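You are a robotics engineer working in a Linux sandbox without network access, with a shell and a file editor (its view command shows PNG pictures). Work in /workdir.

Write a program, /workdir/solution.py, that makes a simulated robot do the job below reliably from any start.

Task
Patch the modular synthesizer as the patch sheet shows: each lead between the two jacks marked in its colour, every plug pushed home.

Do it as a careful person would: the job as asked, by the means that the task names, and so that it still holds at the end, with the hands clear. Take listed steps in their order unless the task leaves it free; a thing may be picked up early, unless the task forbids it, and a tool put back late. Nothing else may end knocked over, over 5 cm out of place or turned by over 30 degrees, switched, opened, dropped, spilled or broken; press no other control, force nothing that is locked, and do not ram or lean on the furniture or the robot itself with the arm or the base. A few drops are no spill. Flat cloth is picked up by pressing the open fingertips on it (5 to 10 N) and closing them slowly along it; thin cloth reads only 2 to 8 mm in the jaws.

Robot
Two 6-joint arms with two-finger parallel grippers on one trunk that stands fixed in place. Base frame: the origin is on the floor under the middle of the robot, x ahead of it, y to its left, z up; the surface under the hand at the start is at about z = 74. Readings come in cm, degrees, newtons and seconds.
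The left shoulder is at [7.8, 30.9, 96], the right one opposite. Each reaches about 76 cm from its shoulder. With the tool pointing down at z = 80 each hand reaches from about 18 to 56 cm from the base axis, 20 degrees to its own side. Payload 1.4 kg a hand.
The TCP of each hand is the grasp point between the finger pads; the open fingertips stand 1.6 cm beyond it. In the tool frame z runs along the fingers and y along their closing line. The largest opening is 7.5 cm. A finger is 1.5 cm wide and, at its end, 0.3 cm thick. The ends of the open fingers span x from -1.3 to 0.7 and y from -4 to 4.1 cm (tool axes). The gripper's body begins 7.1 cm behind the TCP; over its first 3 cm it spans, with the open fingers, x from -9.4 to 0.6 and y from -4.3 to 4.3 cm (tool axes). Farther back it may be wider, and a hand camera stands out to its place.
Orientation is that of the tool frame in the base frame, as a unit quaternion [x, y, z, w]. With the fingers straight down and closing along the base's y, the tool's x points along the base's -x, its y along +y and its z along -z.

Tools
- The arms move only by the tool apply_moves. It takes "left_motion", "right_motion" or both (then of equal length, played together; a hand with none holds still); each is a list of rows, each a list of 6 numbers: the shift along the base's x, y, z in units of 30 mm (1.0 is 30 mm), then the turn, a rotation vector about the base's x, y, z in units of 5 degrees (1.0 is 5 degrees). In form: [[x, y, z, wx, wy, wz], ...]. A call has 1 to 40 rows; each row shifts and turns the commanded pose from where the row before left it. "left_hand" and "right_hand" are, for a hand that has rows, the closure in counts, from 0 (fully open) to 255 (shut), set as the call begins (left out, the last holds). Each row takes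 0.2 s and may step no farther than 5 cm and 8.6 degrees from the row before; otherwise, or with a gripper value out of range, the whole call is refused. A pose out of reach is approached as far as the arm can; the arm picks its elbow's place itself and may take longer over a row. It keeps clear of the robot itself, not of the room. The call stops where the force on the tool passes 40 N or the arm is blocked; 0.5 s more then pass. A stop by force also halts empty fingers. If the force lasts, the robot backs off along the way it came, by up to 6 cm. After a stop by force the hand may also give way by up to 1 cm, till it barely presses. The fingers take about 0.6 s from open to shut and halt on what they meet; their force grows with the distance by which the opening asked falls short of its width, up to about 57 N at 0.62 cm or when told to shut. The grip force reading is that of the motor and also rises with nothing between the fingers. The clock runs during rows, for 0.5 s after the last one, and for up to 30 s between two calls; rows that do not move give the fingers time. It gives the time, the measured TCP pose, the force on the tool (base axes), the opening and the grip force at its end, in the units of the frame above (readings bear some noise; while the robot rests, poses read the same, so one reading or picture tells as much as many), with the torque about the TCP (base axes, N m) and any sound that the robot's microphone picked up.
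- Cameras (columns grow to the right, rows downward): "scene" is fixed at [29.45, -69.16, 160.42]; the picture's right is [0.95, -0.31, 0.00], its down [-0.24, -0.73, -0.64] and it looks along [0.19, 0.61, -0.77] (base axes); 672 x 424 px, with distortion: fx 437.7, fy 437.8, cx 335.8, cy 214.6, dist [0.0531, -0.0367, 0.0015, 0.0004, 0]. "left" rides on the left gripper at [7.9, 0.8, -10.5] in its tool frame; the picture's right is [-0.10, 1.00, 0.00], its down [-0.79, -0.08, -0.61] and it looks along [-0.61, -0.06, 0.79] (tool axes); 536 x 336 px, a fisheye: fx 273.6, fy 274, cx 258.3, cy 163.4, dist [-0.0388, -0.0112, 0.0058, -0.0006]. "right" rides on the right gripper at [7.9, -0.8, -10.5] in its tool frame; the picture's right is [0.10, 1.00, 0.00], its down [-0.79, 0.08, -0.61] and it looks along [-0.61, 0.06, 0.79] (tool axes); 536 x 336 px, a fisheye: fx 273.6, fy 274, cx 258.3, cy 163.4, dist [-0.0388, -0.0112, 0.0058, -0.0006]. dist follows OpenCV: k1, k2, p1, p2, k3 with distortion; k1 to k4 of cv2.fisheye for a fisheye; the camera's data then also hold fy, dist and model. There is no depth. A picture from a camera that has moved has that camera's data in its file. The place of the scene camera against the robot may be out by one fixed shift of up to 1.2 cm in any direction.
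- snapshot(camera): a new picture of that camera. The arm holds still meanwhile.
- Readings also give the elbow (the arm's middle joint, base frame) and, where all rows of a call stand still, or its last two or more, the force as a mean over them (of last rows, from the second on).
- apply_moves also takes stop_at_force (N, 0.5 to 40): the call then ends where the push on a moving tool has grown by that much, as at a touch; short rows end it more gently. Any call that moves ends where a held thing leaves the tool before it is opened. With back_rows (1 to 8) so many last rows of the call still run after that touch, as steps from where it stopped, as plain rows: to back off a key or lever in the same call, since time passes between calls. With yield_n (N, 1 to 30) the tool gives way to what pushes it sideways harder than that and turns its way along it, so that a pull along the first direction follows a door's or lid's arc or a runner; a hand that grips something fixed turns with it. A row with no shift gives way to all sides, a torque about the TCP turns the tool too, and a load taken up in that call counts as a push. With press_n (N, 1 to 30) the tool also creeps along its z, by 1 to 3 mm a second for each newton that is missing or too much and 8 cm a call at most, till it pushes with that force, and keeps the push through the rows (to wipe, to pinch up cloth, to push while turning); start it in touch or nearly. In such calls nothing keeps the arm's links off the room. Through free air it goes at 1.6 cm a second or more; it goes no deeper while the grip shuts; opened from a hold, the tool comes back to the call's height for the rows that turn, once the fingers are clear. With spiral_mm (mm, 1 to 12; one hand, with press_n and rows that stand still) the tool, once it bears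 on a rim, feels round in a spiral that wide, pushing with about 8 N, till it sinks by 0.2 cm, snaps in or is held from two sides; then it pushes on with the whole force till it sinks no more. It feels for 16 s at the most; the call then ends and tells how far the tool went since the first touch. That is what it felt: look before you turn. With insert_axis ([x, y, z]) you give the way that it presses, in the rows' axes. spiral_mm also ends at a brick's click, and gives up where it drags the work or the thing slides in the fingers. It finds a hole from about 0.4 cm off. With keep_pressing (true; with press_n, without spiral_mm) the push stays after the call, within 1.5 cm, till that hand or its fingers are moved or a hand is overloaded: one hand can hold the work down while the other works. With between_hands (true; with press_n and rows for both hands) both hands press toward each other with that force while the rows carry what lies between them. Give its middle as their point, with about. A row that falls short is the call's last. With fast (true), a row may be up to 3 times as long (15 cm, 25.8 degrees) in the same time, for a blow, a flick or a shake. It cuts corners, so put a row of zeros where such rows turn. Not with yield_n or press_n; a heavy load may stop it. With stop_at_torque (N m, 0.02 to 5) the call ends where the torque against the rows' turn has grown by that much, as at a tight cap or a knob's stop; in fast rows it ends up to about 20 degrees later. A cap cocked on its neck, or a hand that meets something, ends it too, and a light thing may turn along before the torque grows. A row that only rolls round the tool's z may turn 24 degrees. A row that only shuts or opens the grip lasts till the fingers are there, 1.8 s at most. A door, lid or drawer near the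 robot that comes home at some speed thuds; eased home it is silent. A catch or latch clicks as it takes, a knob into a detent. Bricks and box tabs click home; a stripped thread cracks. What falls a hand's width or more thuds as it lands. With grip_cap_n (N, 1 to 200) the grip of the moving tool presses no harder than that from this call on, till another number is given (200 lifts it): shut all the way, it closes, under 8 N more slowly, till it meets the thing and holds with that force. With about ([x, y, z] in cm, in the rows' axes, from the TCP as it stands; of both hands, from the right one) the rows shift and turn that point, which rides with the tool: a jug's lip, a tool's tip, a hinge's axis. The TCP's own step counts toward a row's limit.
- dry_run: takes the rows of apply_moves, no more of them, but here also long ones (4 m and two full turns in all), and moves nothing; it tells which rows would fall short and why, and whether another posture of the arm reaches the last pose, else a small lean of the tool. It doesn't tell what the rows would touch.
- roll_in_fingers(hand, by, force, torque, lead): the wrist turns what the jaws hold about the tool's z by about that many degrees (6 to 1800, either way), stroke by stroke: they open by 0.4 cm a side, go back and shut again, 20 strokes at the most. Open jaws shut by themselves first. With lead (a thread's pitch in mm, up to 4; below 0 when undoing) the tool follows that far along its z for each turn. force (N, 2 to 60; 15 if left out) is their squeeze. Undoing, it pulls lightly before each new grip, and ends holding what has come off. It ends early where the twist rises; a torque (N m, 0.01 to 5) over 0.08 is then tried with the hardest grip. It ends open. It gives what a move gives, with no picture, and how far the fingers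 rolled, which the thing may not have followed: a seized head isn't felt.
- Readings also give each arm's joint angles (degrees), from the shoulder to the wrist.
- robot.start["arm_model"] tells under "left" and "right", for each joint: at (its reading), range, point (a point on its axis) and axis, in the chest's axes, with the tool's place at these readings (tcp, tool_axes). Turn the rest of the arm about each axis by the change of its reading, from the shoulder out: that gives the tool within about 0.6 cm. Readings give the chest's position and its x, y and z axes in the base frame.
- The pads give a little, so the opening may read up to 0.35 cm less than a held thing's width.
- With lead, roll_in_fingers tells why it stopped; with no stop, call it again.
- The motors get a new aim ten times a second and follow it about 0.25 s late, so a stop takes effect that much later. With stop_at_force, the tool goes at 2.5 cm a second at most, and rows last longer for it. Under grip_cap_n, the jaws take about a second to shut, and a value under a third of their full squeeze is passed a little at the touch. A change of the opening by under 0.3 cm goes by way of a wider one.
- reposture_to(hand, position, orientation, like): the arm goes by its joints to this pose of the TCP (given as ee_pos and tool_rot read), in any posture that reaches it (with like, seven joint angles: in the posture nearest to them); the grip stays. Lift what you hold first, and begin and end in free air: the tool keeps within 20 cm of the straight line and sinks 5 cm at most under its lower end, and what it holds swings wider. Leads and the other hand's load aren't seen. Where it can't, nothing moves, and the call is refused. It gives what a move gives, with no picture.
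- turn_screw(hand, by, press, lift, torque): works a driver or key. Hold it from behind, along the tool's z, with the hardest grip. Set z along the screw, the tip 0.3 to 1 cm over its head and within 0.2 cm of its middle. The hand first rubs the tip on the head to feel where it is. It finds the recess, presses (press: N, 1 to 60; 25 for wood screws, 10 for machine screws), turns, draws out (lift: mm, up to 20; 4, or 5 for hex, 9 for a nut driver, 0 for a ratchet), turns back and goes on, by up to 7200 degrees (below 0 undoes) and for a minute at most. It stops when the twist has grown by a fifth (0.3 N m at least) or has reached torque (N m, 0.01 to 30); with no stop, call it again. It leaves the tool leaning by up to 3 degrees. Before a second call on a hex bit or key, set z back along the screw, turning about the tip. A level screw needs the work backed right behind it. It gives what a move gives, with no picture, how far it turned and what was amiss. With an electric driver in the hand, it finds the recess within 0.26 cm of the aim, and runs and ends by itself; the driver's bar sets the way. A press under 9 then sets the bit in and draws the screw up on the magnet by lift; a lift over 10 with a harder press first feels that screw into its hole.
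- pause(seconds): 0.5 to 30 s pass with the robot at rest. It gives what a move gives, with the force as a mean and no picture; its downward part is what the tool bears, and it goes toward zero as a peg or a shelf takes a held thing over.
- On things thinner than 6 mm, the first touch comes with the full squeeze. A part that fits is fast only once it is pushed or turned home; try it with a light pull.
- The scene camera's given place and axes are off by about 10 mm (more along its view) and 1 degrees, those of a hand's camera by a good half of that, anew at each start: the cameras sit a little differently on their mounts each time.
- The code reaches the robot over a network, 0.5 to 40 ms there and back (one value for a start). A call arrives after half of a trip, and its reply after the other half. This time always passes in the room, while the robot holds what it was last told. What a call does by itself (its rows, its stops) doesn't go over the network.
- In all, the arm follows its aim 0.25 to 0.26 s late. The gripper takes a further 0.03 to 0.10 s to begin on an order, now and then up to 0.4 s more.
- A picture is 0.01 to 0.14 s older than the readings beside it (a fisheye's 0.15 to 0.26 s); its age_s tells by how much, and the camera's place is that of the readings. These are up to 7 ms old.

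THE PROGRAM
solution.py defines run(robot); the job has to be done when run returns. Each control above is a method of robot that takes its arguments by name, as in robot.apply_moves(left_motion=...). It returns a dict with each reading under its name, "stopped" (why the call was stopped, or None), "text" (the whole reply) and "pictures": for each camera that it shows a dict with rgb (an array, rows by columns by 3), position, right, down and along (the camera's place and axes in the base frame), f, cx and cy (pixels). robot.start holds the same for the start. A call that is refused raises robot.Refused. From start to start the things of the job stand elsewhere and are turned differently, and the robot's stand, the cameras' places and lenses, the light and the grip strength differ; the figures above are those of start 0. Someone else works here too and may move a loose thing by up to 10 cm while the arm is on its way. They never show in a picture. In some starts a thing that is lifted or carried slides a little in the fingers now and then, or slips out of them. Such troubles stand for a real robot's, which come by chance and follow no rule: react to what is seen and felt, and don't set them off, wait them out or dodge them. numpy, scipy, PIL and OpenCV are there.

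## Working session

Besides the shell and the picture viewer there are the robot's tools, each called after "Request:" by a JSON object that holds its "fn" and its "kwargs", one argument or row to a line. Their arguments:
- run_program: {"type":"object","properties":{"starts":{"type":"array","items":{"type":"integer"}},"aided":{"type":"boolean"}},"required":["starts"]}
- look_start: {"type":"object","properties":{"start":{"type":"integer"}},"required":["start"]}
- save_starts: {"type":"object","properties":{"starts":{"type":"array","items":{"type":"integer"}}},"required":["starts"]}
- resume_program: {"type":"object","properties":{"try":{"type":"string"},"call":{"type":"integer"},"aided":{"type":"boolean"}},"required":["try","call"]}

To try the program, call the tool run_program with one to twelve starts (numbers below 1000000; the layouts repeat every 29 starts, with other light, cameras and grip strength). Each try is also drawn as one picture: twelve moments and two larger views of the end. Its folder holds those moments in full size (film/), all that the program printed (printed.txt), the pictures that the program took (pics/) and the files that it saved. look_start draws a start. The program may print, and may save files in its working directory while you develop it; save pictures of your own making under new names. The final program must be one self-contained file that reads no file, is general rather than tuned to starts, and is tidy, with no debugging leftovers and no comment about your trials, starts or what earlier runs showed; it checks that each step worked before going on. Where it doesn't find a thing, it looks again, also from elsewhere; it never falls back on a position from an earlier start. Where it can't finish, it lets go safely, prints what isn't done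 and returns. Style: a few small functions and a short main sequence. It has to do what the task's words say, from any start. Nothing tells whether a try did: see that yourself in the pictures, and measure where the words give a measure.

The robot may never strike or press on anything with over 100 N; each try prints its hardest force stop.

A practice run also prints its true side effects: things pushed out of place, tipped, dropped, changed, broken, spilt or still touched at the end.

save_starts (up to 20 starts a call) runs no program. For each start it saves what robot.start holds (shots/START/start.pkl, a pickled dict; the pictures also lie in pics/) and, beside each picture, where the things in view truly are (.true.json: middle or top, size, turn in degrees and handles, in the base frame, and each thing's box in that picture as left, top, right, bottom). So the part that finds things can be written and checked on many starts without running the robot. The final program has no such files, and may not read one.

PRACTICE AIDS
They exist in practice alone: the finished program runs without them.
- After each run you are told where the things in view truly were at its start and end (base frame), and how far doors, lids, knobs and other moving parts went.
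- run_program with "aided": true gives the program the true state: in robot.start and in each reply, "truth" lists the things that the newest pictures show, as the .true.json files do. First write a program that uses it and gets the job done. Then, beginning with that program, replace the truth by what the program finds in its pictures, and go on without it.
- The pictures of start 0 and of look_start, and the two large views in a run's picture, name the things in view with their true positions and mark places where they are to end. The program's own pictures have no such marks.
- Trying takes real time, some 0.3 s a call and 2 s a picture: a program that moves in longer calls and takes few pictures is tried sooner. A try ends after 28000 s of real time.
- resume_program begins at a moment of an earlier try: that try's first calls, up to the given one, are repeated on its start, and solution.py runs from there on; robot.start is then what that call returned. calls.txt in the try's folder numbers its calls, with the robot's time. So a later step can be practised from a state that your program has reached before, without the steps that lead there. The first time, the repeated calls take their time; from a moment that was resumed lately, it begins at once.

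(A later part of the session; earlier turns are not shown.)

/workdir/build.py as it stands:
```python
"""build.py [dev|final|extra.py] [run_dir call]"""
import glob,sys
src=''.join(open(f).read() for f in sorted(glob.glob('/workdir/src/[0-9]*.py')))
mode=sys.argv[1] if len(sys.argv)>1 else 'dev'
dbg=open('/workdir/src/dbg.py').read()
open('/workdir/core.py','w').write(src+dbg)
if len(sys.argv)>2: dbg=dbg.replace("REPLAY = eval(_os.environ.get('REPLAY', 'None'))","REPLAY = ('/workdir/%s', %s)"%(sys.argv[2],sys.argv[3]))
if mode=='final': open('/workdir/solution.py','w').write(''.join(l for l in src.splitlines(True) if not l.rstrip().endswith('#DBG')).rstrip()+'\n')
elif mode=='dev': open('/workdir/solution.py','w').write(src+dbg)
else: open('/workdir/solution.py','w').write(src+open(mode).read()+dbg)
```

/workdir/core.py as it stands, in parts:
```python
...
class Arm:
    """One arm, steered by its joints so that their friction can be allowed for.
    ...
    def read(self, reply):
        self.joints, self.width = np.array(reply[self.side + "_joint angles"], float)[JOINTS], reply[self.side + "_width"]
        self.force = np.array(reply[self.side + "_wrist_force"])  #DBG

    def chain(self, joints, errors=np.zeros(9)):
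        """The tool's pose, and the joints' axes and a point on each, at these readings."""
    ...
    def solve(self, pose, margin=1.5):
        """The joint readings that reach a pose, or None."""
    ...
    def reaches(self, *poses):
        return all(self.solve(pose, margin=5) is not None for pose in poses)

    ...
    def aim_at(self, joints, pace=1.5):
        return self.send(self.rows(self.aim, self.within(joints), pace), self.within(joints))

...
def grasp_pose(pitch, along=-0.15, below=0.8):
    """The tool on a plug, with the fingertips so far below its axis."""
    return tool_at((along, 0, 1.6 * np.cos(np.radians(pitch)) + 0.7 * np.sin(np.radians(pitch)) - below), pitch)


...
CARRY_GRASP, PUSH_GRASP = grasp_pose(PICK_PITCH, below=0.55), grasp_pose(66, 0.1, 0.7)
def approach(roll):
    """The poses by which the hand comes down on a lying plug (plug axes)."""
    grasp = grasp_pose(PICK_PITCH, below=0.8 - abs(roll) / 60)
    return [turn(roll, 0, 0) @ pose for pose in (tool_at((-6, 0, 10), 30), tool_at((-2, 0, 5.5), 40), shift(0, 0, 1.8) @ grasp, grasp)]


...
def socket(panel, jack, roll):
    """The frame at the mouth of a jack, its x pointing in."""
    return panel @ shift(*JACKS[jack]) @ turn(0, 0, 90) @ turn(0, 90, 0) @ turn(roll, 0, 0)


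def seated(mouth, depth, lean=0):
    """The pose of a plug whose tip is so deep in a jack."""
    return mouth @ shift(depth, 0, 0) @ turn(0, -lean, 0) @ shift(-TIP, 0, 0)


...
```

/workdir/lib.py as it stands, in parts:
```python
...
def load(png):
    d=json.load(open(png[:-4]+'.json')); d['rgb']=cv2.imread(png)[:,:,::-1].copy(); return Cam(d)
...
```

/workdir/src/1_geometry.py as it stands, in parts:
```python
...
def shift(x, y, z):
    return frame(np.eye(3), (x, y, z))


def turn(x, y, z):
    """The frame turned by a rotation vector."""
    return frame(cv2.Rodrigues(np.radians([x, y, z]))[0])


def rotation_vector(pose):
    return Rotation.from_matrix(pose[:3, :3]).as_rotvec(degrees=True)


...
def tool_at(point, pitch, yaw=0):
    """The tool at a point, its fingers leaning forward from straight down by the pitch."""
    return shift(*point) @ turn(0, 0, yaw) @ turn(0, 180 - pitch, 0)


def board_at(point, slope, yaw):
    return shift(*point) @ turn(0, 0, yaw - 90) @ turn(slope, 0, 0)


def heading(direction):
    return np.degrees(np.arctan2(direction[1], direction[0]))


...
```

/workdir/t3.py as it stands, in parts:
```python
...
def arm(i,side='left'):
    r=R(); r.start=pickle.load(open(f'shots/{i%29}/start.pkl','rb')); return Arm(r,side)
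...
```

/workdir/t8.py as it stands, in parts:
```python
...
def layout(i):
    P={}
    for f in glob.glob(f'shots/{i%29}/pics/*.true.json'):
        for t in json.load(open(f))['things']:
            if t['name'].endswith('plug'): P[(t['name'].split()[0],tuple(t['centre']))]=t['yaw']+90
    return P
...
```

View /workdir/start0/pics/000_scene.png

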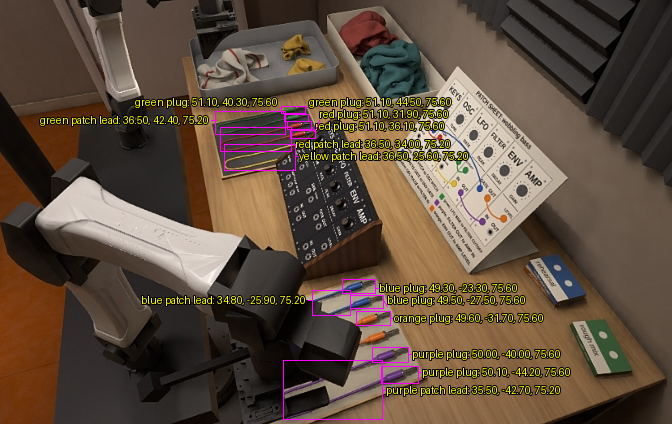

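```bash
cd /workdir
for s in 0 1 2 3 4 5; do echo == $s; grep -E "regrip|push |HOME" runs/017_start$s/dbg.txt | sed -E 's/ +/ /g; s/\[ /[/g' | cut -c1-110; done
```

```text
== 0
[35] regrip [0.18 0.2 -0.28 -0.25 0.74 0.07]
[37] push 24 False [1.25 0.32 -0.27 -0.5 -0.26 0.87] [-10.6 0.9 11.5] 1.31
[38] push 36 False [1.89 0.32 -0.23 -0.67 -0.62 1.03] [-15.4 2.3 16.7] 1.31
[39] push 44 False [2.45 0.42 -0.16 -0.93 -0.98 1.24] [-14.9 -0.8 20.8] 1.31
[40] push 50 True [2.69 0.45 -0.16 -1.1 -1.11 1.38] [-17.7 1.1 24.2] 1.31
[43] HOME yellow 2
[69] regrip [0.09 -0.26 -0.12 0.09 0.76 -0.13]
[71] push 24 False [1.31 -0.29 -0.01 0.34 -0.73 -0.79] [-9.8 0.2 8.4] 1.28
[72] push 36 True [2.41 -0.39 -0.05 0.53 -1.33 -1.19] [-10.3 2.4 12.8] 1.28
[75] HOME purple 6
[95] regrip [0.21 -0.23 -0.19 -0.19 0.62 -0.4 ]
[97] push 24 False [1.44 -0.27 -0.02 0.3 -1.06 -1.07] [-11.1 0.9 10.9] 1.28
[98] push 36 False [2.42 -0.41 0.04 0.74 -1.34 -1.56] [-14.4 1.3 16. ] 1.28
[99] push 44 True [2.86 -0.46 -0.01 0.92 -1.48 -1.69] [-14.4 3.3 21.5] 1.28
[102] HOME purple 5
[204] regrip [0.36 -0.17 -0.5 0.13 1.55 -0.51]
[206] push 24 False [1.66 -0.41 -0.37 0.52 0.44 -0.9 ] [-14.2 -1.3 11.4] 1.31
[207] push 36 False [2.52 -0.53 -0.35 0.79 0.12 -1.26] [-12.1 1.3 17.2] 1.31
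[208] push 44 True [3. -0.62 -0.31 1.07 -0.12 -1.38] [-14.2 2.1 21.8] 1.31
[211] HOME blue 13
[482] regrip [-0.13 0.04 0.07 -0.43 0.43 0.18]
[508] regrip [0.04 -0.07 -0.21 -0.13 0.74 -0.15]
[510] push 24 False [1.36 0.4 -0. -0.3 -0.39 0.92] [-14.7 4.5 11. ] 1.29
[511] push 36 False [2.3 0.55 0. -0.62 -0.73 1.15] [-11.5 0.2 17.7] 1.29
[512] push 44 True [2.75 0.65 0.03 -0.76 -0.97 1.33] [-16.2 1.7 23.4] 1.29
[515] HOME green 11
== 1
[42] regrip [-0.11 -0.06 -0.26 -0.34 0.8 0.1 ]
[44] push 24 False [0.69 -0.12 -0.25 -0.31 0.29 0.16] [-10.7 1.7 8.1] 1.28
[45] push 36 False [1.45 -0.02 -0.16 -0.33 -0.32 0.38] [-13.1 0.5 12.4] 1.29
[46] push 44 True [1.95 0.03 -0.12 -0.42 -0.72 0.42] [-13.6 0.7 14.5] 1.29
[49] HOME yellow 2
[75] regrip [0.65 -0.68 -0.28 -0.02 0.89 -1.24]
[77] push 24 False [2.1 -0.48 -0.1 1.28 -0.4 -0.86] [-14.3 -4.5 12.5] 1.29
[78] push 36 False [2.52 -0.64 -0.02 1.65 -0.58 -1.44] [-17.5 -1.4 21.5] 1.29
[79] push 44 False [2.87 -0.75 0.01 1.77 -0.76 -1.66] [-14.5 5.5 27.8] 1.29
[80] push 50 True [3.88 -0.85 0.04 2.43 -0.93 -1.9 ] [-18.1 5. 29.4] 1.28
[83] HOME purple 6
[107] regrip [-0.01 0.02 -0.19 -0.44 1.17 0.08]
[109] push 24 False [0.98 0.19 -0.1 -0.74 0.27 0.73] [-9.7 2.2 10. ] 1.30
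[110] push 36 False [1.14 0.24 -0.05 -0.78 0.23 0.87] [-14.3 1.1 16.7] 1.30
[111] push 44 False [1.39 0.26 -0.01 -0.91 0.2 1.05] [-19.3 1.3 22.2] 1.30
[112] push 50 False [1.86 0.26 -0.01 -1.09 -0.02 1.18] [-17.1 -1.1 23.5] 1.30
[113] push 56 True [2.42 0.29 0.07 -1.31 -0.53 1.24] [-20.1 -0.2 23.4] 1.30
[116] HOME purple 5
[174] regrip [0.58 -0.13 -0.43 0.7 -0.66 -0.15]
[176] push 24 False [1.41 0.26 -0.41 0.78 -2.15 0.75] [-8.1 1.1 16.4] 1.31
[177] push 36 False [1.74 0.35 -0.3 0.89 -2.55 0.98] [-15.9 2.5 23.6] 1.31
[178] push 44 False [2.31 0.37 -0.31 0.98 -2.93 1.19] [-16.6 1.2 26.6] 1.30
[179] push 50 False [2.68 0.43 -0.33 1. -3.08 1.24] [-15.7 -0.3 30.3] 1.30
[180] push 56 True [3.16 0.56 -0.55 1.16 -2.99 1.62] [-20.1 1.4 32.1] 1.30
[183] HOME blue 13
[223] regrip [0.35 0.16 -0.53 0.04 -0.48 0.06]
[225] push 24 False [1.04 0.22 -0.56 1.38 -2.01 0.21] [-5.1 2.1 15.5] 1.29
[226] push 36 False [1.38 0.25 -0.55 1.57 -2.32 0.19] [-10.8 1.9 22.9] 1.29
[227] push 44 True [2.44 0.32 -0.47 1.78 -3.02 -0.16] [-11.9 1.8 23.2] 1.29
[230] HOME red 10
[256] regrip [0.41 0.11 -0.55 0.27 0.44 0.5 ]
[258] push 24 False [1.52 0.18 -0.58 0.91 -1.28 0.84] [-6.1 1.6 14.3] 1.31
[259] push 36 True [1.99 0.3 -0.52 1.01 -1.69 0.99] [-12.1 1.1 21.3] 1.31
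[262] HOME green 11
== 2
[32] regrip [-0.04 0.15 0.02 -0.25 0.38 0.27]
[34] push 24 False [0.71 0.17 0.16 -0.4 -0.37 0.48] [-6.6 -1.2 6.4] 1.30
[35] push 36 False [1.01 0.17 0.25 -0.5 -0.69 0.56] [-10.8 -0.9 10.6] 1.29
[36] push 44 False [1.58 0.17 0.27 -0.44 -1.15 0.74] [-10.4 -1.8 9.3] 1.29
[37] push 50 False [1.91 0.15 0.35 -0.53 -1.59 0.86] [-12.5 -0.5 10.1] 1.29
[38] push 56 True [2.11 0.14 0.37 -0.5 -1.71 0.93] [-15.9 -1.4 14.4] 1.29
[41] HOME yellow 2
[87] regrip [-0.07 -0.22 -0.46 0.03 1.58 -0. ]
[89] push 24 False [1.15 -0.07 -0.18 1.3 0.83 -0.51] [-9. -0.1 11.5] 1.28
[90] push 36 True [2.24 -0.04 -0.11 2.06 0.49 -0.85] [-10.3 4. 16.7] 1.28
[93] HOME purple 6
[153] regrip [0.41 -0.09 -0.35 0.25 0.99 0.39]
[155] push 24 False [1.43 0.06 -0.29 -0.02 -0.06 1.35] [-11. 3.2 12.7] 1.29
[156] push 36 False [2.36 0.09 -0.27 -0.23 -0.58 1.9 ] [-12.2 2.8 17.1] 1.29
[157] push 44 True [2.63 0.19 -0.19 -0.33 -0.84 2.18] [-18.1 1.9 20.8] 1.29
[160] HOME blue 13
[210] regrip [-0.2 -0.14 -0.23 0.06 1.27 -0.23]
[212] push 24 False [0.6 -0.02 -0.13 0.2 0.88 0.06] [-9.2 0.5 6.3] 1.30
[213] push 36 False [0.88 -0.05 -0.04 0.29 0.58 0.02] [-13.7 0.9 11.7] 1.30
[214] push 44 False [1.58 -0.11 -0.02 0.34 0.38 -0.12] [-11.9 2.8 11.8] 1.30
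[215] push 50 True [1.95 -0.09 0.05 0.35 0.08 -0.11] [-12.9 2.8 12.6] 1.30
[218] HOME red 8
[236] regrip [-0.11 0.06 -0.18 -0.3 1.03 0.13]
[238] push 24 False [0.62 0.14 -0.18 -0.51 0.5 0.4 ] [-10. 1.9 6.6] 1.27
[239] push 36 False [0.9 0.18 -0.08 -0.57 0.29 0.52] [-13.2 2. 12.5] 1.27
[240] push 44 False [1.58 0.18 -0.02 -0.51 -0.04 0.67] [-12.5 0.3 11.3] 1.27
[241] push 50 True [1.91 0.17 0.06 -0.5 -0.35 0.72] [-11.9 0.7 13.3] 1.27
[244] HOME red 10
[264] regrip [-0.03 -0.02 -0.34 -0.2 0.95 -0.12]
[266] push 24 False [0.91 0.11 -0.26 -0.37 0.43 0.72] [-10.8 1.9 7.5] 1.31
[267] push 36 False [1.66 0.1 -0.21 -0.43 -0.05 1.13] [-11.3 0.8 10.6] 1.31
[268] push 44 True [2.11 0.14 -0.15 -0.57 -0.31 1.34] [-12.5 1. 12.8] 1.31
[271] HOME green 11
[290] regrip [0.04 -0.12 0.07 -0.4 0.25 0.12]
[292] push 24 False [1.05 0.04 0.18 -0.59 -0.46 1.2 ] [-8.6 2. 7.8] 1.25
[293] push 36 False [1.16 0.1 0.24 -0.63 -0.65 1.38] [-14.6 3. 15.5] 1.25
[294] push 44 False [1.33 0.16 0.31 -0.88 -0.78 1.57] [-15.7 0.1 20. ] 1.25
[295] push 50 False [1.96 0.16 0.37 -1.11 -0.92 1.79] [-17. 1.6 19.8] 1.25
[296] push 56 True [2.51 0.16 0.45 -1.5 -1.23 1.96] [-14.5 0.2 21.6] 1.24
[299] HOME green 12
== 3
[35] regrip [0.01 0.05 -0.12 -0.17 0.28 -0.1 ]
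[37] push 24 False [0.75 0.02 -0.01 -0.36 -0.42 -0.03] [-7. -0.3 7.4] 1.29
[38] push 36 False [1.13 0.06 0.06 -0.44 -0.72 0.02] [-11.8 -1.4 10.7] 1.29
[39] push 44 False [1.69 0.06 0.11 -0.36 -1.02 -0.02] [-10.1 -1.2 10.3] 1.29
[40] push 50 True [2.05 -0.01 0.13 -0.25 -1.32 -0.01] [-12.1 0. 10.9] 1.29
[43] HOME yellow 2
== 4
[31] regrip [0.1 0.15 -0.14 -0.16 0.33 0.41]
[33] push 24 False [1.03 0.3 -0.01 -0.64 -0.59 0.93] [-11.7 2.3 8.6] 1.29
[34] push 36 False [1.34 0.35 -0.01 -0.68 -0.85 1.11] [-14.4 1.8 14.9] 1.29
[35] push 44 False [2.1 0.37 -0.04 -0.58 -1.39 1.43] [-13.9 0.4 18.1] 1.29
[36] push 50 True [2.47 0.42 0.1 -0.56 -1.96 1.57] [-14.7 -0.1 20. ] 1.29
[39] HOME yellow 2
[99] regrip [0.28 -0.29 -0.38 0.16 1. -0.65]
[101] push 24 False [1.66 -0.33 -0.3 0.88 -0.36 -1.18] [-13.3 -2.7 12.3] 1.33
[102] push 36 True [2.85 -0.41 -0.24 1.59 -0.67 -1.79] [-13.4 0.9 17.1] 1.33
[105] HOME purple 6
[162] regrip [0.19 -0.07 -0.15 0.1 0.35 -0.46]
[164] push 24 False [1.67 -0.42 -0.04 0.77 -0.66 -1.37] [-11.7 -1.9 13.5] 1.31
[165] push 36 True [2.93 -0.57 0.07 1.55 -1.13 -1.83] [-15.9 0.4 20. ] 1.31
[168] HOME purple 5
[209] regrip [0.17 0.21 -0.78 -0.1 -0.68 0.25]
[211] push 24 False [1. -0.37 -0.71 0.05 -1.88 -1.54] [-14. -5.3 17.3] 1.31
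[212] push 36 False [1.47 -0.49 -0.61 0.2 -2.34 -1.93] [-15.9 -2. 25.4] 1.31
[213] push 44 False [1.98 -0.81 -0.89 -0.09 -2.21 -2.49] [-15.3 2.2 30.5] 1.30
[260] regrip [0.21 -0.14 -0.07 -0.61 0.93 -0.28]
[262] push 24 False [1.15 0.11 -0.2 -0.83 0.1 0.24] [-12.2 1. 8.4] 1.32
[263] push 36 False [1.48 0.2 -0.21 -0.78 -0.11 0.33] [-15.8 0.4 15.4] 1.32
[264] push 44 False [2.09 0.26 -0.1 -0.75 -0.52 0.41] [-15.7 0.4 18.7] 1.32
[265] push 50 False [2.45 0.28 -0.1 -0.72 -0.73 0.49] [-16.7 0.7 22.1] 1.32
[266] push 56 True [2.69 0.3 -0.07 -0.69 -0.93 0.56] [-19. 0.4 24.3] 1.32
[269] HOME red 8
[319] regrip [0.08 -0.04 -0.05 -0.54 0.94 -0.31]
[321] push 24 False [1.21 0.31 -0.14 -1.19 0.1 0.74] [-11.5 2.6 8.8] 1.31
[322] push 36 False [1.63 0.49 -0.16 -1.09 0.02 1.18] [-18.3 3.6 17. ] 1.31
[323] push 44 False [2.41 0.55 -0.08 -1.25 -0.33 1.37] [-15.2 0.2 20.6] 1.31
[324] push 50 True [2.74 0.61 -0.08 -1.28 -0.51 1.56] [-16.8 0.5 22.2] 1.31
[327] HOME green 11
[354] regrip [0.13 0.16 -0.16 -0.17 0.75 0.09]
[356] push 24 False [1.38 0.48 -0.12 -0.6 -0.4 0.9 ] [-11.1 1.9 10. ] 1.31
[357] push 36 False [2.31 0.53 -0.02 -1.06 -0.86 1.14] [-11.7 -0.6 15. ] 1.31
[358] push 44 True [2.75 0.59 -0.05 -1.49 -1.01 1.41] [-16.9 1.5 18.8] 1.31
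[361] HOME green 12
== 5
[34] regrip [0.02 0.13 -0.28 -0.06 0.57 0.24]
[36] push 24 False [0.93 0.21 -0.14 -0.42 -0.28 0.52] [-9. -0.9 10.8] 1.28
[37] push 36 False [1.54 0.19 -0.09 -0.55 -0.79 0.54] [-11.8 -2.3 15.2] 1.28
[38] push 44 False [2.07 0.18 -0.06 -0.66 -1.2 0.59] [-12.9 -1.1 19.1] 1.28
[39] push 50 True [2.29 0.24 -0.07 -0.72 -1.33 0.71] [-14.1 -1.3 22.7] 1.28
[42] HOME yellow 2
[61] regrip [0.07 0.11 -0.16 0.02 0.5 0.28]
[63] push 24 False [1.05 0.17 -0.15 -0.18 -0.45 0.72] [-10.2 -1.5 11.9] 1.28
[64] push 36 False [1.41 0.26 -0.1 -0.33 -0.72 0.91] [-14.3 -1.2 19.3] 1.28
[65] push 44 True [2.46 0.29 -0.1 -0.79 -1.29 0.99] [-16. -3. 20.7] 1.28
[68] HOME yellow 4
[143] regrip [0.32 0.31 0.07 0.15 0.44 0.44]
[145] push 24 False [1.75 0.37 0.39 -0.97 -1.08 0.53] [-10.2 -2.9 13.6] 1.27
[146] push 36 True [2.81 0.45 0.45 -1.38 -1.65 0.54] [-11.7 -4.7 19.5] 1.27
[149] HOME blue 13
[183] regrip [-0.06 0.03 0.11 0.12 0.53 -0.3 ]
[185] push 24 False [0.97 0.43 0.29 0.1 -0.26 0.15] [-14. -2.9 10.6] 1.29
[186] push 36 False [1.29 0.42 0.38 0.14 -0.39 0.19] [-16.7 -2.7 18.6] 1.29
[187] push 44 False [1.95 0.49 0.45 0.09 -0.82 0.16] [-15.3 -2.4 20.8] 1.29
[188] push 50 True [2.36 0.46 0.5 0.09 -1.18 -0.01] [-17.3 -3.5 23. ] 1.29
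[191] HOME blue 9
[217] regrip [-0.11 0.06 -0.05 -0.17 0.4 -0.13]
[219] push 24 False [0.94 0.38 0.13 -0.15 -0.36 0.11] [-12.5 -2.2 9.5] 1.27
[220] push 36 False [1.78 0.41 0.13 -0.14 -0.73 -0.04] [-11.7 -3.9 15.4] 1.27
[221] push 44 True [2.21 0.45 0.18 0. -1.05 -0.11] [-17.4 -2.8 19.4] 1.27
[224] HOME red 8
[244] regrip [-0.19 0. 0.05 -0.17 0.05 -0.04]
[246] push 24 False [0.79 0.31 0.17 -0.29 -0.65 0.25] [-12.7 -2. 12. ] 1.28
[247] push 36 False [1.63 0.37 0.21 -0.33 -1.2 0.26] [-12.7 -2.6 16.2] 1.28
[248] push 44 True [2.08 0.39 0.35 -0.41 -1.63 0.23] [-15.9 -4. 20.7] 1.28
[251] HOME red 10
[288] regrip [0.37 -0.44 -0.29 0.01 1.22 -0.5 ]
[290] push 24 False [1.12 -0.55 -0.06 0.29 0.17 -0.45] [-10.5 0.2 15.6] 1.29
[291] push 36 False [1.62 -0.68 0.08 0.51 -0.12 -0.66] [-15.2 0.4 23.2] 1.29
[292] push 44 False [1.98 -0.74 0.09 0.6 -0.23 -0.94] [-19.8 -1. 26.6] 1.29
[293] push 50 False [2.43 -1.02 -0.17 0.5 0.07 -1.47] [-18.2 2.4 30.4] 1.29
[329] regrip [0.04 -0.16 -0.38 -0.54 0.42 -0.1 ]
[331] push 24 False [0.98 0.15 -0.2 -0.63 -0.78 0.55] [-7. -1. 13.3] 1.30
[332] push 36 False [1.97 0.28 -0.21 -0.87 -1.2 0.69] [-11.2 -1.6 16.7] 1.30
[333] push 44 True [2.39 0.37 -0.15 -1.04 -1.46 0.76] [-16.3 -2.2 22.1] 1.30
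[336] HOME green 11
[364] regrip [0.18 0.02 -0.09 0.63 0.01 0.26]
[366] push 24 False [1.35 0.24 0.06 0.59 -1.08 0.82] [-14. 0.7 10.6] 1.29
[367] push 36 False [2.22 0.3 0.14 0.34 -1.49 0.94] [-13.9 -0.9 16.6] 1.29
[368] push 44 True [2.72 0.37 0.17 0.16 -1.75 1. ] [-14.5 -3.2 21.2] 1.29
[371] HOME green 12
```

```bash
cd /workdir; cat t8.py | head -40; cat t3.py | head -20; cat t9.py | head -40; python3 -c "
import json
t=json.load(open('shots/0/pics/000_scene.true.json')) if __import__('os').path.exists('shots/0/pics/000_scene.true.json') else None
print(type(t)); 
for x in (t if isinstance(t,list) else t.values()): print(str(x)[:260])
"; ls shots/0 shots/0/pics
```

```text
from t3 import *
import json,glob
def layout(i):
    P={}
    for f in glob.glob(f'shots/{i%29}/pics/*.true.json'):
        for t in json.load(open(f))['things']:
            if t['name'].endswith('plug'): P[(t['name'].split()[0],tuple(t['centre']))]=t['yaw']+90
    return P
if __name__=='__main__':
  for i in range(29):
    P=layout(i); s=''
    for c in ('green','red','yellow','blue','orange','purple'):
        q=sorted([(k[1][1],k[1][0],y) for k,y in P.items() if k[0]==c],reverse=True)
        s+=' %s:'%c[0]+','.join('(%.0f %.0f %.0f)'%(x,y,a) for y,x,a in q[:1])+('' if len(q)==2 else '!')
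    print(i,s)
from core import *
import pickle,sys
class R: pass
def arm(i,side='left'):
    r=R(); r.start=pickle.load(open(f'shots/{i%29}/start.pkl','rb')); return Arm(r,side)
def plot(series,out,W=1400,H=150):
    M=np.full((H*len(series),W,3),255,np.uint8)
    for k,ss in enumerate(series):
        lo=min(s.min() for s in ss); hi=max(s.max() for s in ss)
        for s,c in zip(ss,((0,0,255),(255,0,0),(0,160,0))):
            P=np.c_[np.linspace(40,W-10,len(s)),k*H+H-8-(s-lo)/(hi-lo)*(H-16)].astype(np.int32); cv2.polylines(M,[P],False,c,1,cv2.LINE_AA)
            for p in P: cv2.circle(M,tuple(p.tolist()),2,c,-1)
        cv2.putText(M,'%.1f'%(hi-lo),(2,k*H+14),0,.45,(0,0,0))
    cv2.imwrite(out,M)
if __name__=='__main__':
  for i in (0,1):
    rec=pickle.load(open(f'runs/009_start{i}/log.pkl','rb'))[-1][2]['rec']; A=arm(i)
    aim,q1,q2=(np.array([r[k] for r in rec]) for k in('aim','q1','q2'))
    print('creep',(q2-q1)[::5].round(2)); print([r['n'] for r in rec])
    P0=rec[0]['panel']; true=np.array([A.solve(P0@inv(r['panel'])@r['pose'],0) for r in rec])
from t8 import *
def grasp_pose(pitch, along=-.1, below=0.85):
    t = np.radians(pitch)
    return tool_at((along, 0, 1.6 * np.cos(t) + 0.7 * np.sin(t) - below), pitch)
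def plugged(panel, jack, depth, roll=0): return panel @ shift(*JACKS[jack]) @ turn(0, 0, 90) @ turn(0, 90, 0) @ shift(depth - TIP, 0, 0) @ turn(roll,0,0)
names=['L0','L2','L3','L4','L6','L7','L10','L11','U0','U1','U2','U5','U6','U8','U9','U11']
J={n:i for i,n in enumerate(names)}
job={'yellow':('L3','L6'),'green':('U5','U6'),'blue':('U8','U1'),'purple':('L10','L7'),'orange':('U11','U9')}
for i in (0,10,11,15,25,4,2,5,9,17,1,7,8,16,3,6,13,22):
    P=layout(i); A={s:arm(i,s) for s in('left','right')}
    g=max((k[1] for k in P if k[0]=='green'),key=lambda c:c[1]); y=max((k[1] for k in P if k[0]=='yellow'),key=lambda c:c[1]); b=sorted((k[1] for k in P if k[0]=='blue'),key=lambda c:-c[1])
    yaw=np.degrees(np.arctan2(b[0][0]-y[0],y[1]-b[0][1]))
    panel=board_at(((y[0]+b[0][0])/2-8.7,(g[1]-21+b[0][1])/2+.7,80),35,yaw)
    s='%2d x%.0f y%.0f a%.0f '%(i,panel[0,3],panel[1,3],yaw)
    for c,js in job.items():
        for j in js:
            s+=' '+j+':'
            for side in ('left','right'):
                if c in('yellow','green') and side=='right': continue
                ok=[r for r in (0,10,-10,20,-20,30,-30,40,-40,50,-50,60,-60) if all(A[side].solve(plugged(panel,J[j],d,r)@grasp_pose(p)) is not None for d,p in((1.3,46),(-4,46),(3,65)))]
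                s+=(str(abs(ok[0])) if ok else '-')+'/'
            s=s[:-1]
    s+=' | pick L'
    for k in range(4):
        p=shift(b[0][0]-2.7,b[0][1]-4.2*k,75.6)
        ok=[r for r in (0,10,-10,20,-20) if A['left'].solve(p@turn(r,0,0)@grasp_pose(48)) is not None]
        s+=' '+(str(ok[0]) if ok else '-')
    s+=' R'
    for k in range(0,6,5):
        p=shift(b[0][0]-2.7,b[0][1]-4.2*k,75.6)
        s+=' '+('ok' if A['right'].solve(p@grasp_pose(48)) is not None else '-')
    print(s,flush=True)
<class 'dict'>
0.0
[{'name': 'red patch lead', 'centre': [36.5, 34.0, 75.2], 'corners': [[27.4, 32.3, 75.1], [47.4, 31.9, 75.6], [47.4, 36.1, 75.6], [27.3, 35.7, 75.1]], 'top_z': 75.6, 'box': [220, 127, 291, 151]}, {'name': 'red plug', 'centre': [51.1, 36.1, 75.6], 'size': [1.4,
shots/0:
pics
start.pkl

shots/0/pics:
000_left.json
000_left.png
000_left.true.json
000_right.json
000_right.png
000_right.true.json
000_scene.json
000_scene.png
000_scene.true.json
```

```bash
cd /workdir; cat > t23.py <<'E'
from t8 import *
def level_of(i):
    P=layout(i)
    g=max((k[1] for k in P if k[0]=='green'),key=lambda c:c[1]); y=max((k[1] for k in P if k[0]=='yellow'),key=lambda c:c[1]); b=sorted((k[1] for k in P if k[0]=='blue'),key=lambda c:-c[1])
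    yaw=np.degrees(np.arctan2(b[0][0]-y[0],y[1]-b[0][1]))
    mid=np.array([(y[0]+b[0][0])/2,(y[1]+b[0][1])/2,0])
    return shift(*mid)@turn(0,0,yaw)@shift(-8.8,-2.1,0),P
if __name__=='__main__':
  for i in range(29):
    level,P=level_of(i); panel=level@board_at((0,0,80),35,0); A={s:arm(i,s) for s in('left','right')}
    s='%2d x%.0f y%3.0f a%2.0f '%(i,panel[0,3],panel[1,3],heading(level[:,0]))
    for j in (2,4,11,12,8,10,9,13,5,6,14,15):
        s+=' %d:'%j
        for side in ('left','right'):
            a=A[side]
            r=next((r for r in range(0,-61*a.outward,-5*a.outward) if a.reaches(*(seated(socket(panel,j,r),d)@g for d,g in ((1,grasp_pose(46)),(-7,grasp_pose(46)),(3,PUSH_GRASP))))),None)
            s+=('-' if r is None else str(abs(r)))+'/'
        s=s[:-1]
    for side in ('left','right'):
        a=A[side]; s+=' |'+side[0]
        for aside in (28,23.5,-23.5,-27.5,-32,-44):
            p=level@shift(7,aside,75.6)
            r=next((r for r in sorted(range(-20,21,5),key=abs) if a.reaches(*(p@q for q in approach(r)[::3]))),None)
            s+=' '+('-' if r is None else str(r))
    print(s,flush=True)
E
time python3 t23.py
```

```text
 0 x41 y  0 a-2  2:0/15 4:5/5 11:20/20 12:20/15 8:10/45 10:10/30 9:10/35 13:25/10 5:10/0 6:25/0 14:30/10 15:40/5 |l 0 0 -20 - - - |r - - 0 0 0 0
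 1 x43 y 20 a 2  2:0/- 4:0/40 11:10/55 12:10/50 8:35/- 10:10/- 9:20/- 13:15/45 5:0/35 6:0/20 14:15/40 15:20/30 |l 0 0 0 0 -5 - |r - - 0 0 0 0
 2 x33 y 15 a-2  2:0/30 4:0/10 11:0/25 12:0/20 8:0/- 10:0/45 9:0/55 13:0/15 5:0/10 6:0/0 14:0/10 15:5/0 |l 0 0 0 0 0 - |r - - 0 0 0 0
 3 x33 y 24 a 1  2:0/- 4:0/30 11:0/45 12:0/40 8:0/- 10:0/- 9:0/- 13:0/30 5:0/25 6:0/10 14:0/20 15:0/15 |l 0 0 0 0 0 -5 |r - - 0 0 0 0
 4 x44 y 10 a 4  2:0/40 4:0/25 11:15/45 12:15/40 8:5/- 10:10/55 9:10/- 13:20/30 5:5/20 6:15/10 14:25/30 15:35/25 |l 0 0 -10 -15 - - |r - - 0 0 0 0
 5 x38 y 14 a 3  2:0/40 4:0/20 11:0/35 12:0/30 8:0/- 10:0/55 9:0/- 13:5/20 5:0/15 6:0/5 14:10/20 15:15/15 |l 0 0 0 0 -5 - |r - - 0 0 0 0
 6 x34 y 24 a 3  2:0/- 4:0/35 11:0/50 12:0/40 8:0/- 10:0/- 9:0/- 13:0/30 5:0/30 6:0/10 14:0/25 15:0/20 |l 0 0 0 0 0 -10 |r - - 0 0 0 0
 7 x42 y 20 a-1  2:0/60 4:0/40 11:5/55 12:5/45 8:0/- 10:0/- 9:0/- 13:10/35 5:0/30 6:0/15 14:10/30 15:15/25 |l 0 0 0 0 0 -20 |r - - 0 0 0 0
 8 x37 y 20 a-0  2:0/50 4:0/30 11:0/45 12:0/35 8:0/- 10:0/- 9:0/- 13:0/25 5:0/20 6:0/10 14:0/20 15:5/15 |l 0 0 0 0 0 -15 |r - - 0 0 0 0
 9 x42 y 14 a 1  2:0/45 4:0/30 11:10/45 12:10/40 8:0/- 10:0/- 9:0/- 13:15/30 5:0/25 6:5/10 14:15/25 15:20/20 |l 0 0 0 -5 -10 - |r - - 0 0 0 0
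10 x48 y -6 a 3  2:15/25 4:30/15 11:40/35 12:40/30 8:25/45 10:25/40 9:25/45 13:50/30 5:35/10 6:50/0 14:55/30 15:-/35 |l 0 0 - - - - |r - 15 0 0 0 0
11 x37 y  5 a-1  2:0/15 4:0/0 11:5/15 12:5/15 8:0/40 10:0/30 9:0/35 13:15/5 5:0/0 6:10/0 14:15/5 15:25/0 |l 0 0 -5 -10 - - |r - - 0 0 0 0
12 x42 y 20 a-1  2:0/60 4:0/40 11:5/55 12:5/45 8:0/- 10:0/- 9:0/- 13:10/35 5:0/30 6:0/15 14:10/30 15:15/25 |l 0 0 0 0 0 -20 |r - - 0 0 0 0
13 x38 y 25 a-1  2:0/- 4:0/40 11:0/60 12:0/50 8:0/- 10:0/- 9:0/- 13:0/35 5:0/35 6:0/15 14:0/30 15:0/20 |l 0 0 0 0 0 -5 |r - - 0 0 0 0
14 x37 y  5 a-0  2:0/15 4:0/5 11:5/20 12:5/15 8:0/45 10:0/35 9:0/40 13:15/10 5:0/0 6:10/0 14:15/5 15:25/0 |l 0 0 -5 -10 - - |r - - 0 0 0 0
15 x39 y  5 a 3  2:0/20 4:0/5 11:5/20 12:10/20 8:0/45 10:0/35 9:0/40 13:15/15 5:0/5 6:15/0 14:20/10 15:30/5 |l 0 0 -10 -15 - - |r - - 0 0 0 0
16 x41 y 20 a-2  2:0/60 4:0/35 11:0/50 12:5/45 8:0/- 10:0/- 9:0/- 13:10/35 5:0/30 6:0/15 14:10/30 15:15/20 |l 0 0 0 0 0 -20 |r - - 0 0 0 0
17 x42 y 16 a-4  2:0/45 4:0/30 11:10/45 12:10/40 8:30/- 10:5/- 9:15/- 13:15/25 5:0/20 6:0/10 14:15/20 15:20/15 |l 0 0 0 0 -5 - |r - - 0 0 0 0
18 x38 y 14 a 2  2:0/40 4:0/20 11:0/35 12:0/30 8:0/- 10:0/55 9:0/- 13:5/20 5:0/15 6:0/0 14:10/20 15:15/15 |l 0 0 0 0 -5 - |r - - 0 0 0 0
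19 x39 y  5 a 2  2:0/20 4:0/5 11:5/20 12:10/20 8:0/45 10:0/35 9:0/40 13:15/10 5:0/0 6:15/0 14:20/10 15:30/5 |l 0 0 -10 -15 - - |r - - 0 0 0 0
20 x42 y 20 a-0  2:0/- 4:0/40 11:5/55 12:10/50 8:45/- 10:10/- 9:25/- 13:10/40 5:0/35 6:0/20 14:15/35 15:20/25 |l 0 0 0 0 0 - |r - - 0 0 0 0
21 x38 y 14 a 2  2:0/35 4:0/20 11:0/35 12:0/30 8:0/- 10:0/50 9:0/60 13:5/20 5:0/15 6:0/0 14:10/20 15:15/15 |l 0 0 0 0 -10 - |r - - 0 0 0 0
22 x39 y 25 a 3  2:0/- 4:0/45 11:0/60 12:0/50 8:0/- 10:0/- 9:0/- 13:0/40 5:0/40 6:0/20 14:0/35 15:5/30 |l 0 0 0 0 0 -10 |r - - 0 0 0 0
23 x38 y 25 a-1  2:0/- 4:0/40 11:0/60 12:0/50 8:0/- 10:0/- 9:0/- 13:0/35 5:0/35 6:0/15 14:0/30 15:0/20 |l 0 0 0 0 0 -5 |r - - 0 0 0 0
24 x37 y 15 a-1  2:0/35 4:0/20 11:0/35 12:0/30 8:0/- 10:0/55 9:0/- 13:0/20 5:0/15 6:0/0 14:5/15 15:10/10 |l 0 0 0 0 -5 - |r - - 0 0 0 0
25 x42 y 10 a 0  2:0/35 4:0/20 11:10/35 12:15/30 8:0/- 10:5/50 9:5/60 13:20/25 5:0/15 6:10/5 14:20/20 15:30/15 |l 0 0 -5 -10 -20 - |r - - 0 0 0 0
26 x42 y 10 a-1  2:0/35 4:0/20 11:10/35 12:15/30 8:0/- 10:5/50 9:5/60 13:20/20 5:0/15 6:10/0 14:20/20 15:25/15 |l 0 0 -5 -10 -20 - |r - - 0 0 0 0
27 x37 y 24 a-1  2:0/- 4:0/40 11:0/55 12:0/45 8:0/- 10:0/- 9:0/- 13:0/35 5:0/30 6:0/15 14:0/30 15:0/20 |l 0 0 0 0 0 -5 |r - - 0 0 0 0
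28 x38 y 24 a 2  2:0/- 4:0/40 11:0/60 12:0/50 8:0/- 10:0/- 9:0/- 13:0/40 5:0/35 6:0/20 14:0/35 15:5/25 |l 0 0 0 0 0 -10 |r - - 0 0 0 0
real	0m28.439s
user	0m28.151s
sys	0m0.227s
```

```bash
cd /workdir; cat > x4.py <<'E'

def run(robot):
    import re
    arm = Arm(robot, "left")
    A, B = tool_at((30, 30, 97), 20, 5), tool_at((36, 22, 101), 35, -8)
    def cycle(tag):
        out = []
        for pose in (B, A):
            arm.aim_at(arm.solve(pose), 3)
            out.append(arm.aim - arm.joints)
        dbg(tag, "mean lag", (out[0] + out[1]) / 2, "half", (out[0] - out[1]) / 2)
    arm.aim_at(arm.solve(A), 3)
    cycle("fresh"); cycle("fresh")
    r = robot.apply_moves(left_motion=[[-1.5, -0.6, -0.3, 0, 0, 0]] * 7)
    dbg(r["text"][:200]); arm.read(r); arm.aim = arm.joints
    dbg(arm.pose[:3, 3])
    arm.aim_at(arm.solve(A), 3)
    cycle("after short")
    pose = arm.chain(arm.aim)[0]
    r = robot.reposture_to(hand="left", position=pose[:3, 3].tolist(), orientation=Rotation.from_matrix(pose[:3, :3]).as_quat().tolist())
    dbg(r["text"]); arm.read(r); dbg("lag", arm.aim - arm.joints)
    cycle("after reposture")
    now = arm.chain(arm.aim)[0]
    for pitch, yaw in ((48, 0), (30, 0), (10, 0), (10, 90), (10, -90), (-15, 0)):
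        for y in (0, 15, 30):
            poses = [now] + [tool_at((x, y, 76.5), pitch, yaw) for x in range(38, 12, -2)]
            rows = [np.r_[(b - a)[:3, 3] / 3, rotation_vector(b @ inv(a)) / 5].tolist() for a, b in zip(poses, poses[1:])]
            r = robot.dry_run(left_motion=rows)
            dbg(pitch, yaw, y, "own", "".join("x" if arm.solve(p) is None else "." for p in poses[1:]), r["text"][:700])
E
python3 build.py x4.py
```

```text
(no output)
```

Request:
{"fn": "run_program", "kwargs": {
  "starts": [2]
}}

```text
start 2: the program ran to its end; ended at 21 s after 30 calls; force stops 0; side effects: none; picture: runs/018_start2/film.png
truly, at the start (base frame, cm): red patch lead middle [28.2, 48.4, 75.2]; red plug middle [42.7, 51.1, 75.6], turned -88.0 degrees; red plug middle [42.9, 46.9, 75.6], turned -88.0 degrees; blue patch lead middle [26.8, -12.9, 75.2]; blue plug middle [41.1, -9.3, 75.6], turned -84.0 degrees; blue plug middle [41.5, -13.5, 75.6], turned -84.0 degrees; yellow patch lead middle [28.5, 40.0, 75.2]; yellow plug middle [43.0, 42.7, 75.6], turned -88.0 degrees; yellow plug middle [43.2, 38.5, 75.6], turned -88.0 degrees; green patch lead middle [27.9, 56.8, 75.2]; green plug middle [42.4, 59.5, 75.6], turned -88.0 degrees; green plug middle [42.6, 55.3, 75.6], turned -88.0 degrees; purple patch lead middle [28.4, -29.6, 75.2]; purple plug middle [42.8, -26.1, 75.6], turned -84.0 degrees; purple plug middle [43.2, -30.2, 75.6], turned -84.0 degrees; orange patch lead middle [27.6, -21.3, 75.2]
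truly, at the end (base frame, cm): red patch lead middle [28.2, 48.4, 75.2]; red plug middle [42.7, 51.1, 75.6], turned -88.0 degrees; red plug middle [42.9, 46.9, 75.6], turned -88.0 degrees; blue patch lead middle [26.8, -12.9, 75.2]; blue plug middle [41.1, -9.3, 75.6], turned -84.0 degrees; blue plug middle [41.5, -13.5, 75.6], turned -84.0 degrees; yellow patch lead middle [28.5, 40.0, 75.2]; yellow plug middle [43.0, 42.7, 75.6], turned -88.0 degrees; yellow plug middle [43.2, 38.5, 75.6], turned -88.0 degrees; green patch lead middle [27.9, 56.8, 75.2]; green plug middle [42.4, 59.5, 75.6], turned -88.0 degrees; green plug middle [42.6, 55.3, 75.6], turned -88.0 degrees; purple patch lead middle [28.4, -29.6, 75.2]; purple plug middle [42.8, -26.1, 75.6], turned -84.0 degrees; purple plug middle [43.2, -30.2, 75.6], turned -84.0 degrees; orange patch lead middle [27.6, -21.3, 75.2]
real time 20 s, cpu 1 s
```

```bash
cd /workdir; grep -v '!!' runs/018_start2/dbg.txt | grep -vE "^(left_|right_|chest|clock)" | cut -c1-420 | head -70
```

```text
[3] fresh mean lag [ 0.22  0.04 -0.05 -0.39  0.11  0.02] half [ 0.41  0.75 -1.06 -0.68  0.59  0.6 ]
[5] fresh mean lag [ 0.22  0.04 -0.2  -0.14  0.21  0.22] half [ 0.21  0.45 -0.71 -0.93  0.49  0.5 ]
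[6] clock: 10.2
[6] [14.74 23.15 94.23]
[9] after short mean lag [ 0.32  0.59 -1.4   0.06 -2.24 -2.53] half [ 0.11  1.   -1.21 -1.03  0.54  0.35]
[10] clock: 16.9
[10] lag [ 0.02 -0.42 -0.09  0.68 -0.98 -1.18]
[12] after reposture mean lag [-0.03  0.09 -0.45 -0.04  0.01  0.12] half [ 0.26  0.8  -1.06 -0.83  0.49  0.6 ]
[13] 48 0 0 own ............. left hand would fall short: row 5, 6, 7, 8, 9, 10, 11, 12, 13 (row 5: the arm would meet the robot's body; short by 2.2 cm and 0.0 degrees; no clear posture reaches the last pose from here)
[14] 48 0 15 own ............. left hand would fall short: row 5, 6, 7, 8, 9, 10, 11, 12, 13 (row 5: the arm would meet the robot's body; short by 2.1 cm and 0.0 degrees; no clear posture reaches the last pose from here)
[15] 48 0 30 own ...xxxxxxxxxx left hand would fall short: row 5, 6, 7, 8, 9, 10, 11, 12, 13 (row 5: the arm would meet the robot's body; short by 2.2 cm and 0.0 degrees; no clear posture reaches the last pose from here)
[16] 30 0 0 own ............. left hand would fall short: row 5, 6, 7, 8, 9, 10, 11, 12, 13 (row 5: the arm would meet the robot's body; short by 1.4 cm and 0.0 degrees; no clear posture reaches the last pose from here)
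[17] 30 0 15 own ............. left hand would fall short: row 5, 6, 7, 8, 9, 10, 11, 12, 13 (row 5: the arm would meet the robot's body; short by 1.5 cm and 0.0 degrees; no clear posture reaches the last pose from here)
[18] 30 0 30 own .......xxxxxx left hand would fall short: row 5, 6, 7, 8, 9, 10, 11, 12, 13 (row 5: the arm would meet the robot's body; short by 1.5 cm and 0.0 degrees; no clear posture reaches the last pose from here)
[19] 10 0 0 own ............. left hand would fall short: row 7, 8, 9, 10, 11, 12, 13 (row 7: the arm would meet the robot's body; short by 1.6 cm and 0.0 degrees; no clear posture reaches the last pose from here)
[20] 10 0 15 own ............. left hand would fall short: row 7, 8, 9, 10, 11, 12, 13 (row 7: the arm would meet the robot's body; short by 1.5 cm and 0.0 degrees; no clear posture reaches the last pose from here)
[21] 10 0 30 own ............x left hand would fall short: row 7, 8, 9, 10, 11, 12, 13 (row 7: the arm would meet the robot's body; short by 1.5 cm and 0.0 degrees; no clear posture reaches the last pose from here)
[22] 10 90 0 own xxxxxxxxxxxxx left hand would fall short: row 1, 2, 3, 4, 5, 6, 7, 8, 9, 10, 11, 12, 13 (row 1: joint 6 at its end (1 is at the shoulder); short by 5.0 cm and 12.0 degrees; no clear posture reaches the last pose from here)
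[23] 10 90 15 own ...xxxxxxxxxx left hand would fall short: row 5, 6, 7, 8, 9, 10, 11, 12, 13 (row 5: joint 6 at its end (1 is at the shoulder); short by 1.2 cm and 0.0 degrees; no clear posture reaches the last pose from here)
[24] 10 90 30 own ............x left hand would fall short: row 9, 10, 11, 12, 13 (row 9: the arm would meet the robot's body; short by 0.8 cm and 0.0 degrees; no clear posture reaches the last pose from here)
[25] 10 -90 0 own ............. left hand would fall short: row 9, 10, 11, 12, 13 (row 9: the arm would meet the robot's body; short by 0.8 cm and 0.0 degrees; no clear posture reaches the last pose from here)
[26] 10 -90 15 own ............. left hand would fall short: row 9, 10, 11, 12, 13 (row 9: the arm would meet the robot's body; short by 0.8 cm and 0.0 degrees; no clear posture reaches the last pose from here)
[27] 10 -90 30 own ............x left hand would fall short: row 9, 10, 11, 12, 13 (row 9: the arm would meet the robot's body; short by 0.8 cm and 0.0 degrees; no clear posture reaches the last pose from here)
[28] -15 0 0 own ............. left hand would fall short: row 12, 13 (row 12: the arm would meet the robot's body; short by 0.4 cm and 0.0 degrees; no clear posture reaches the last pose from here)
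[29] -15 0 15 own ............. left hand would fall short: row 12, 13 (row 12: the arm would meet the robot's body; short by 0.5 cm and 0.0 degrees; no clear posture reaches the last pose from here)
[30] -15 0 30 own ............. left hand would fall short: row 12, 13 (row 12: the arm would meet the robot's body; short by 0.5 cm and 0.0 degrees; no clear posture reaches the last pose from here)
```

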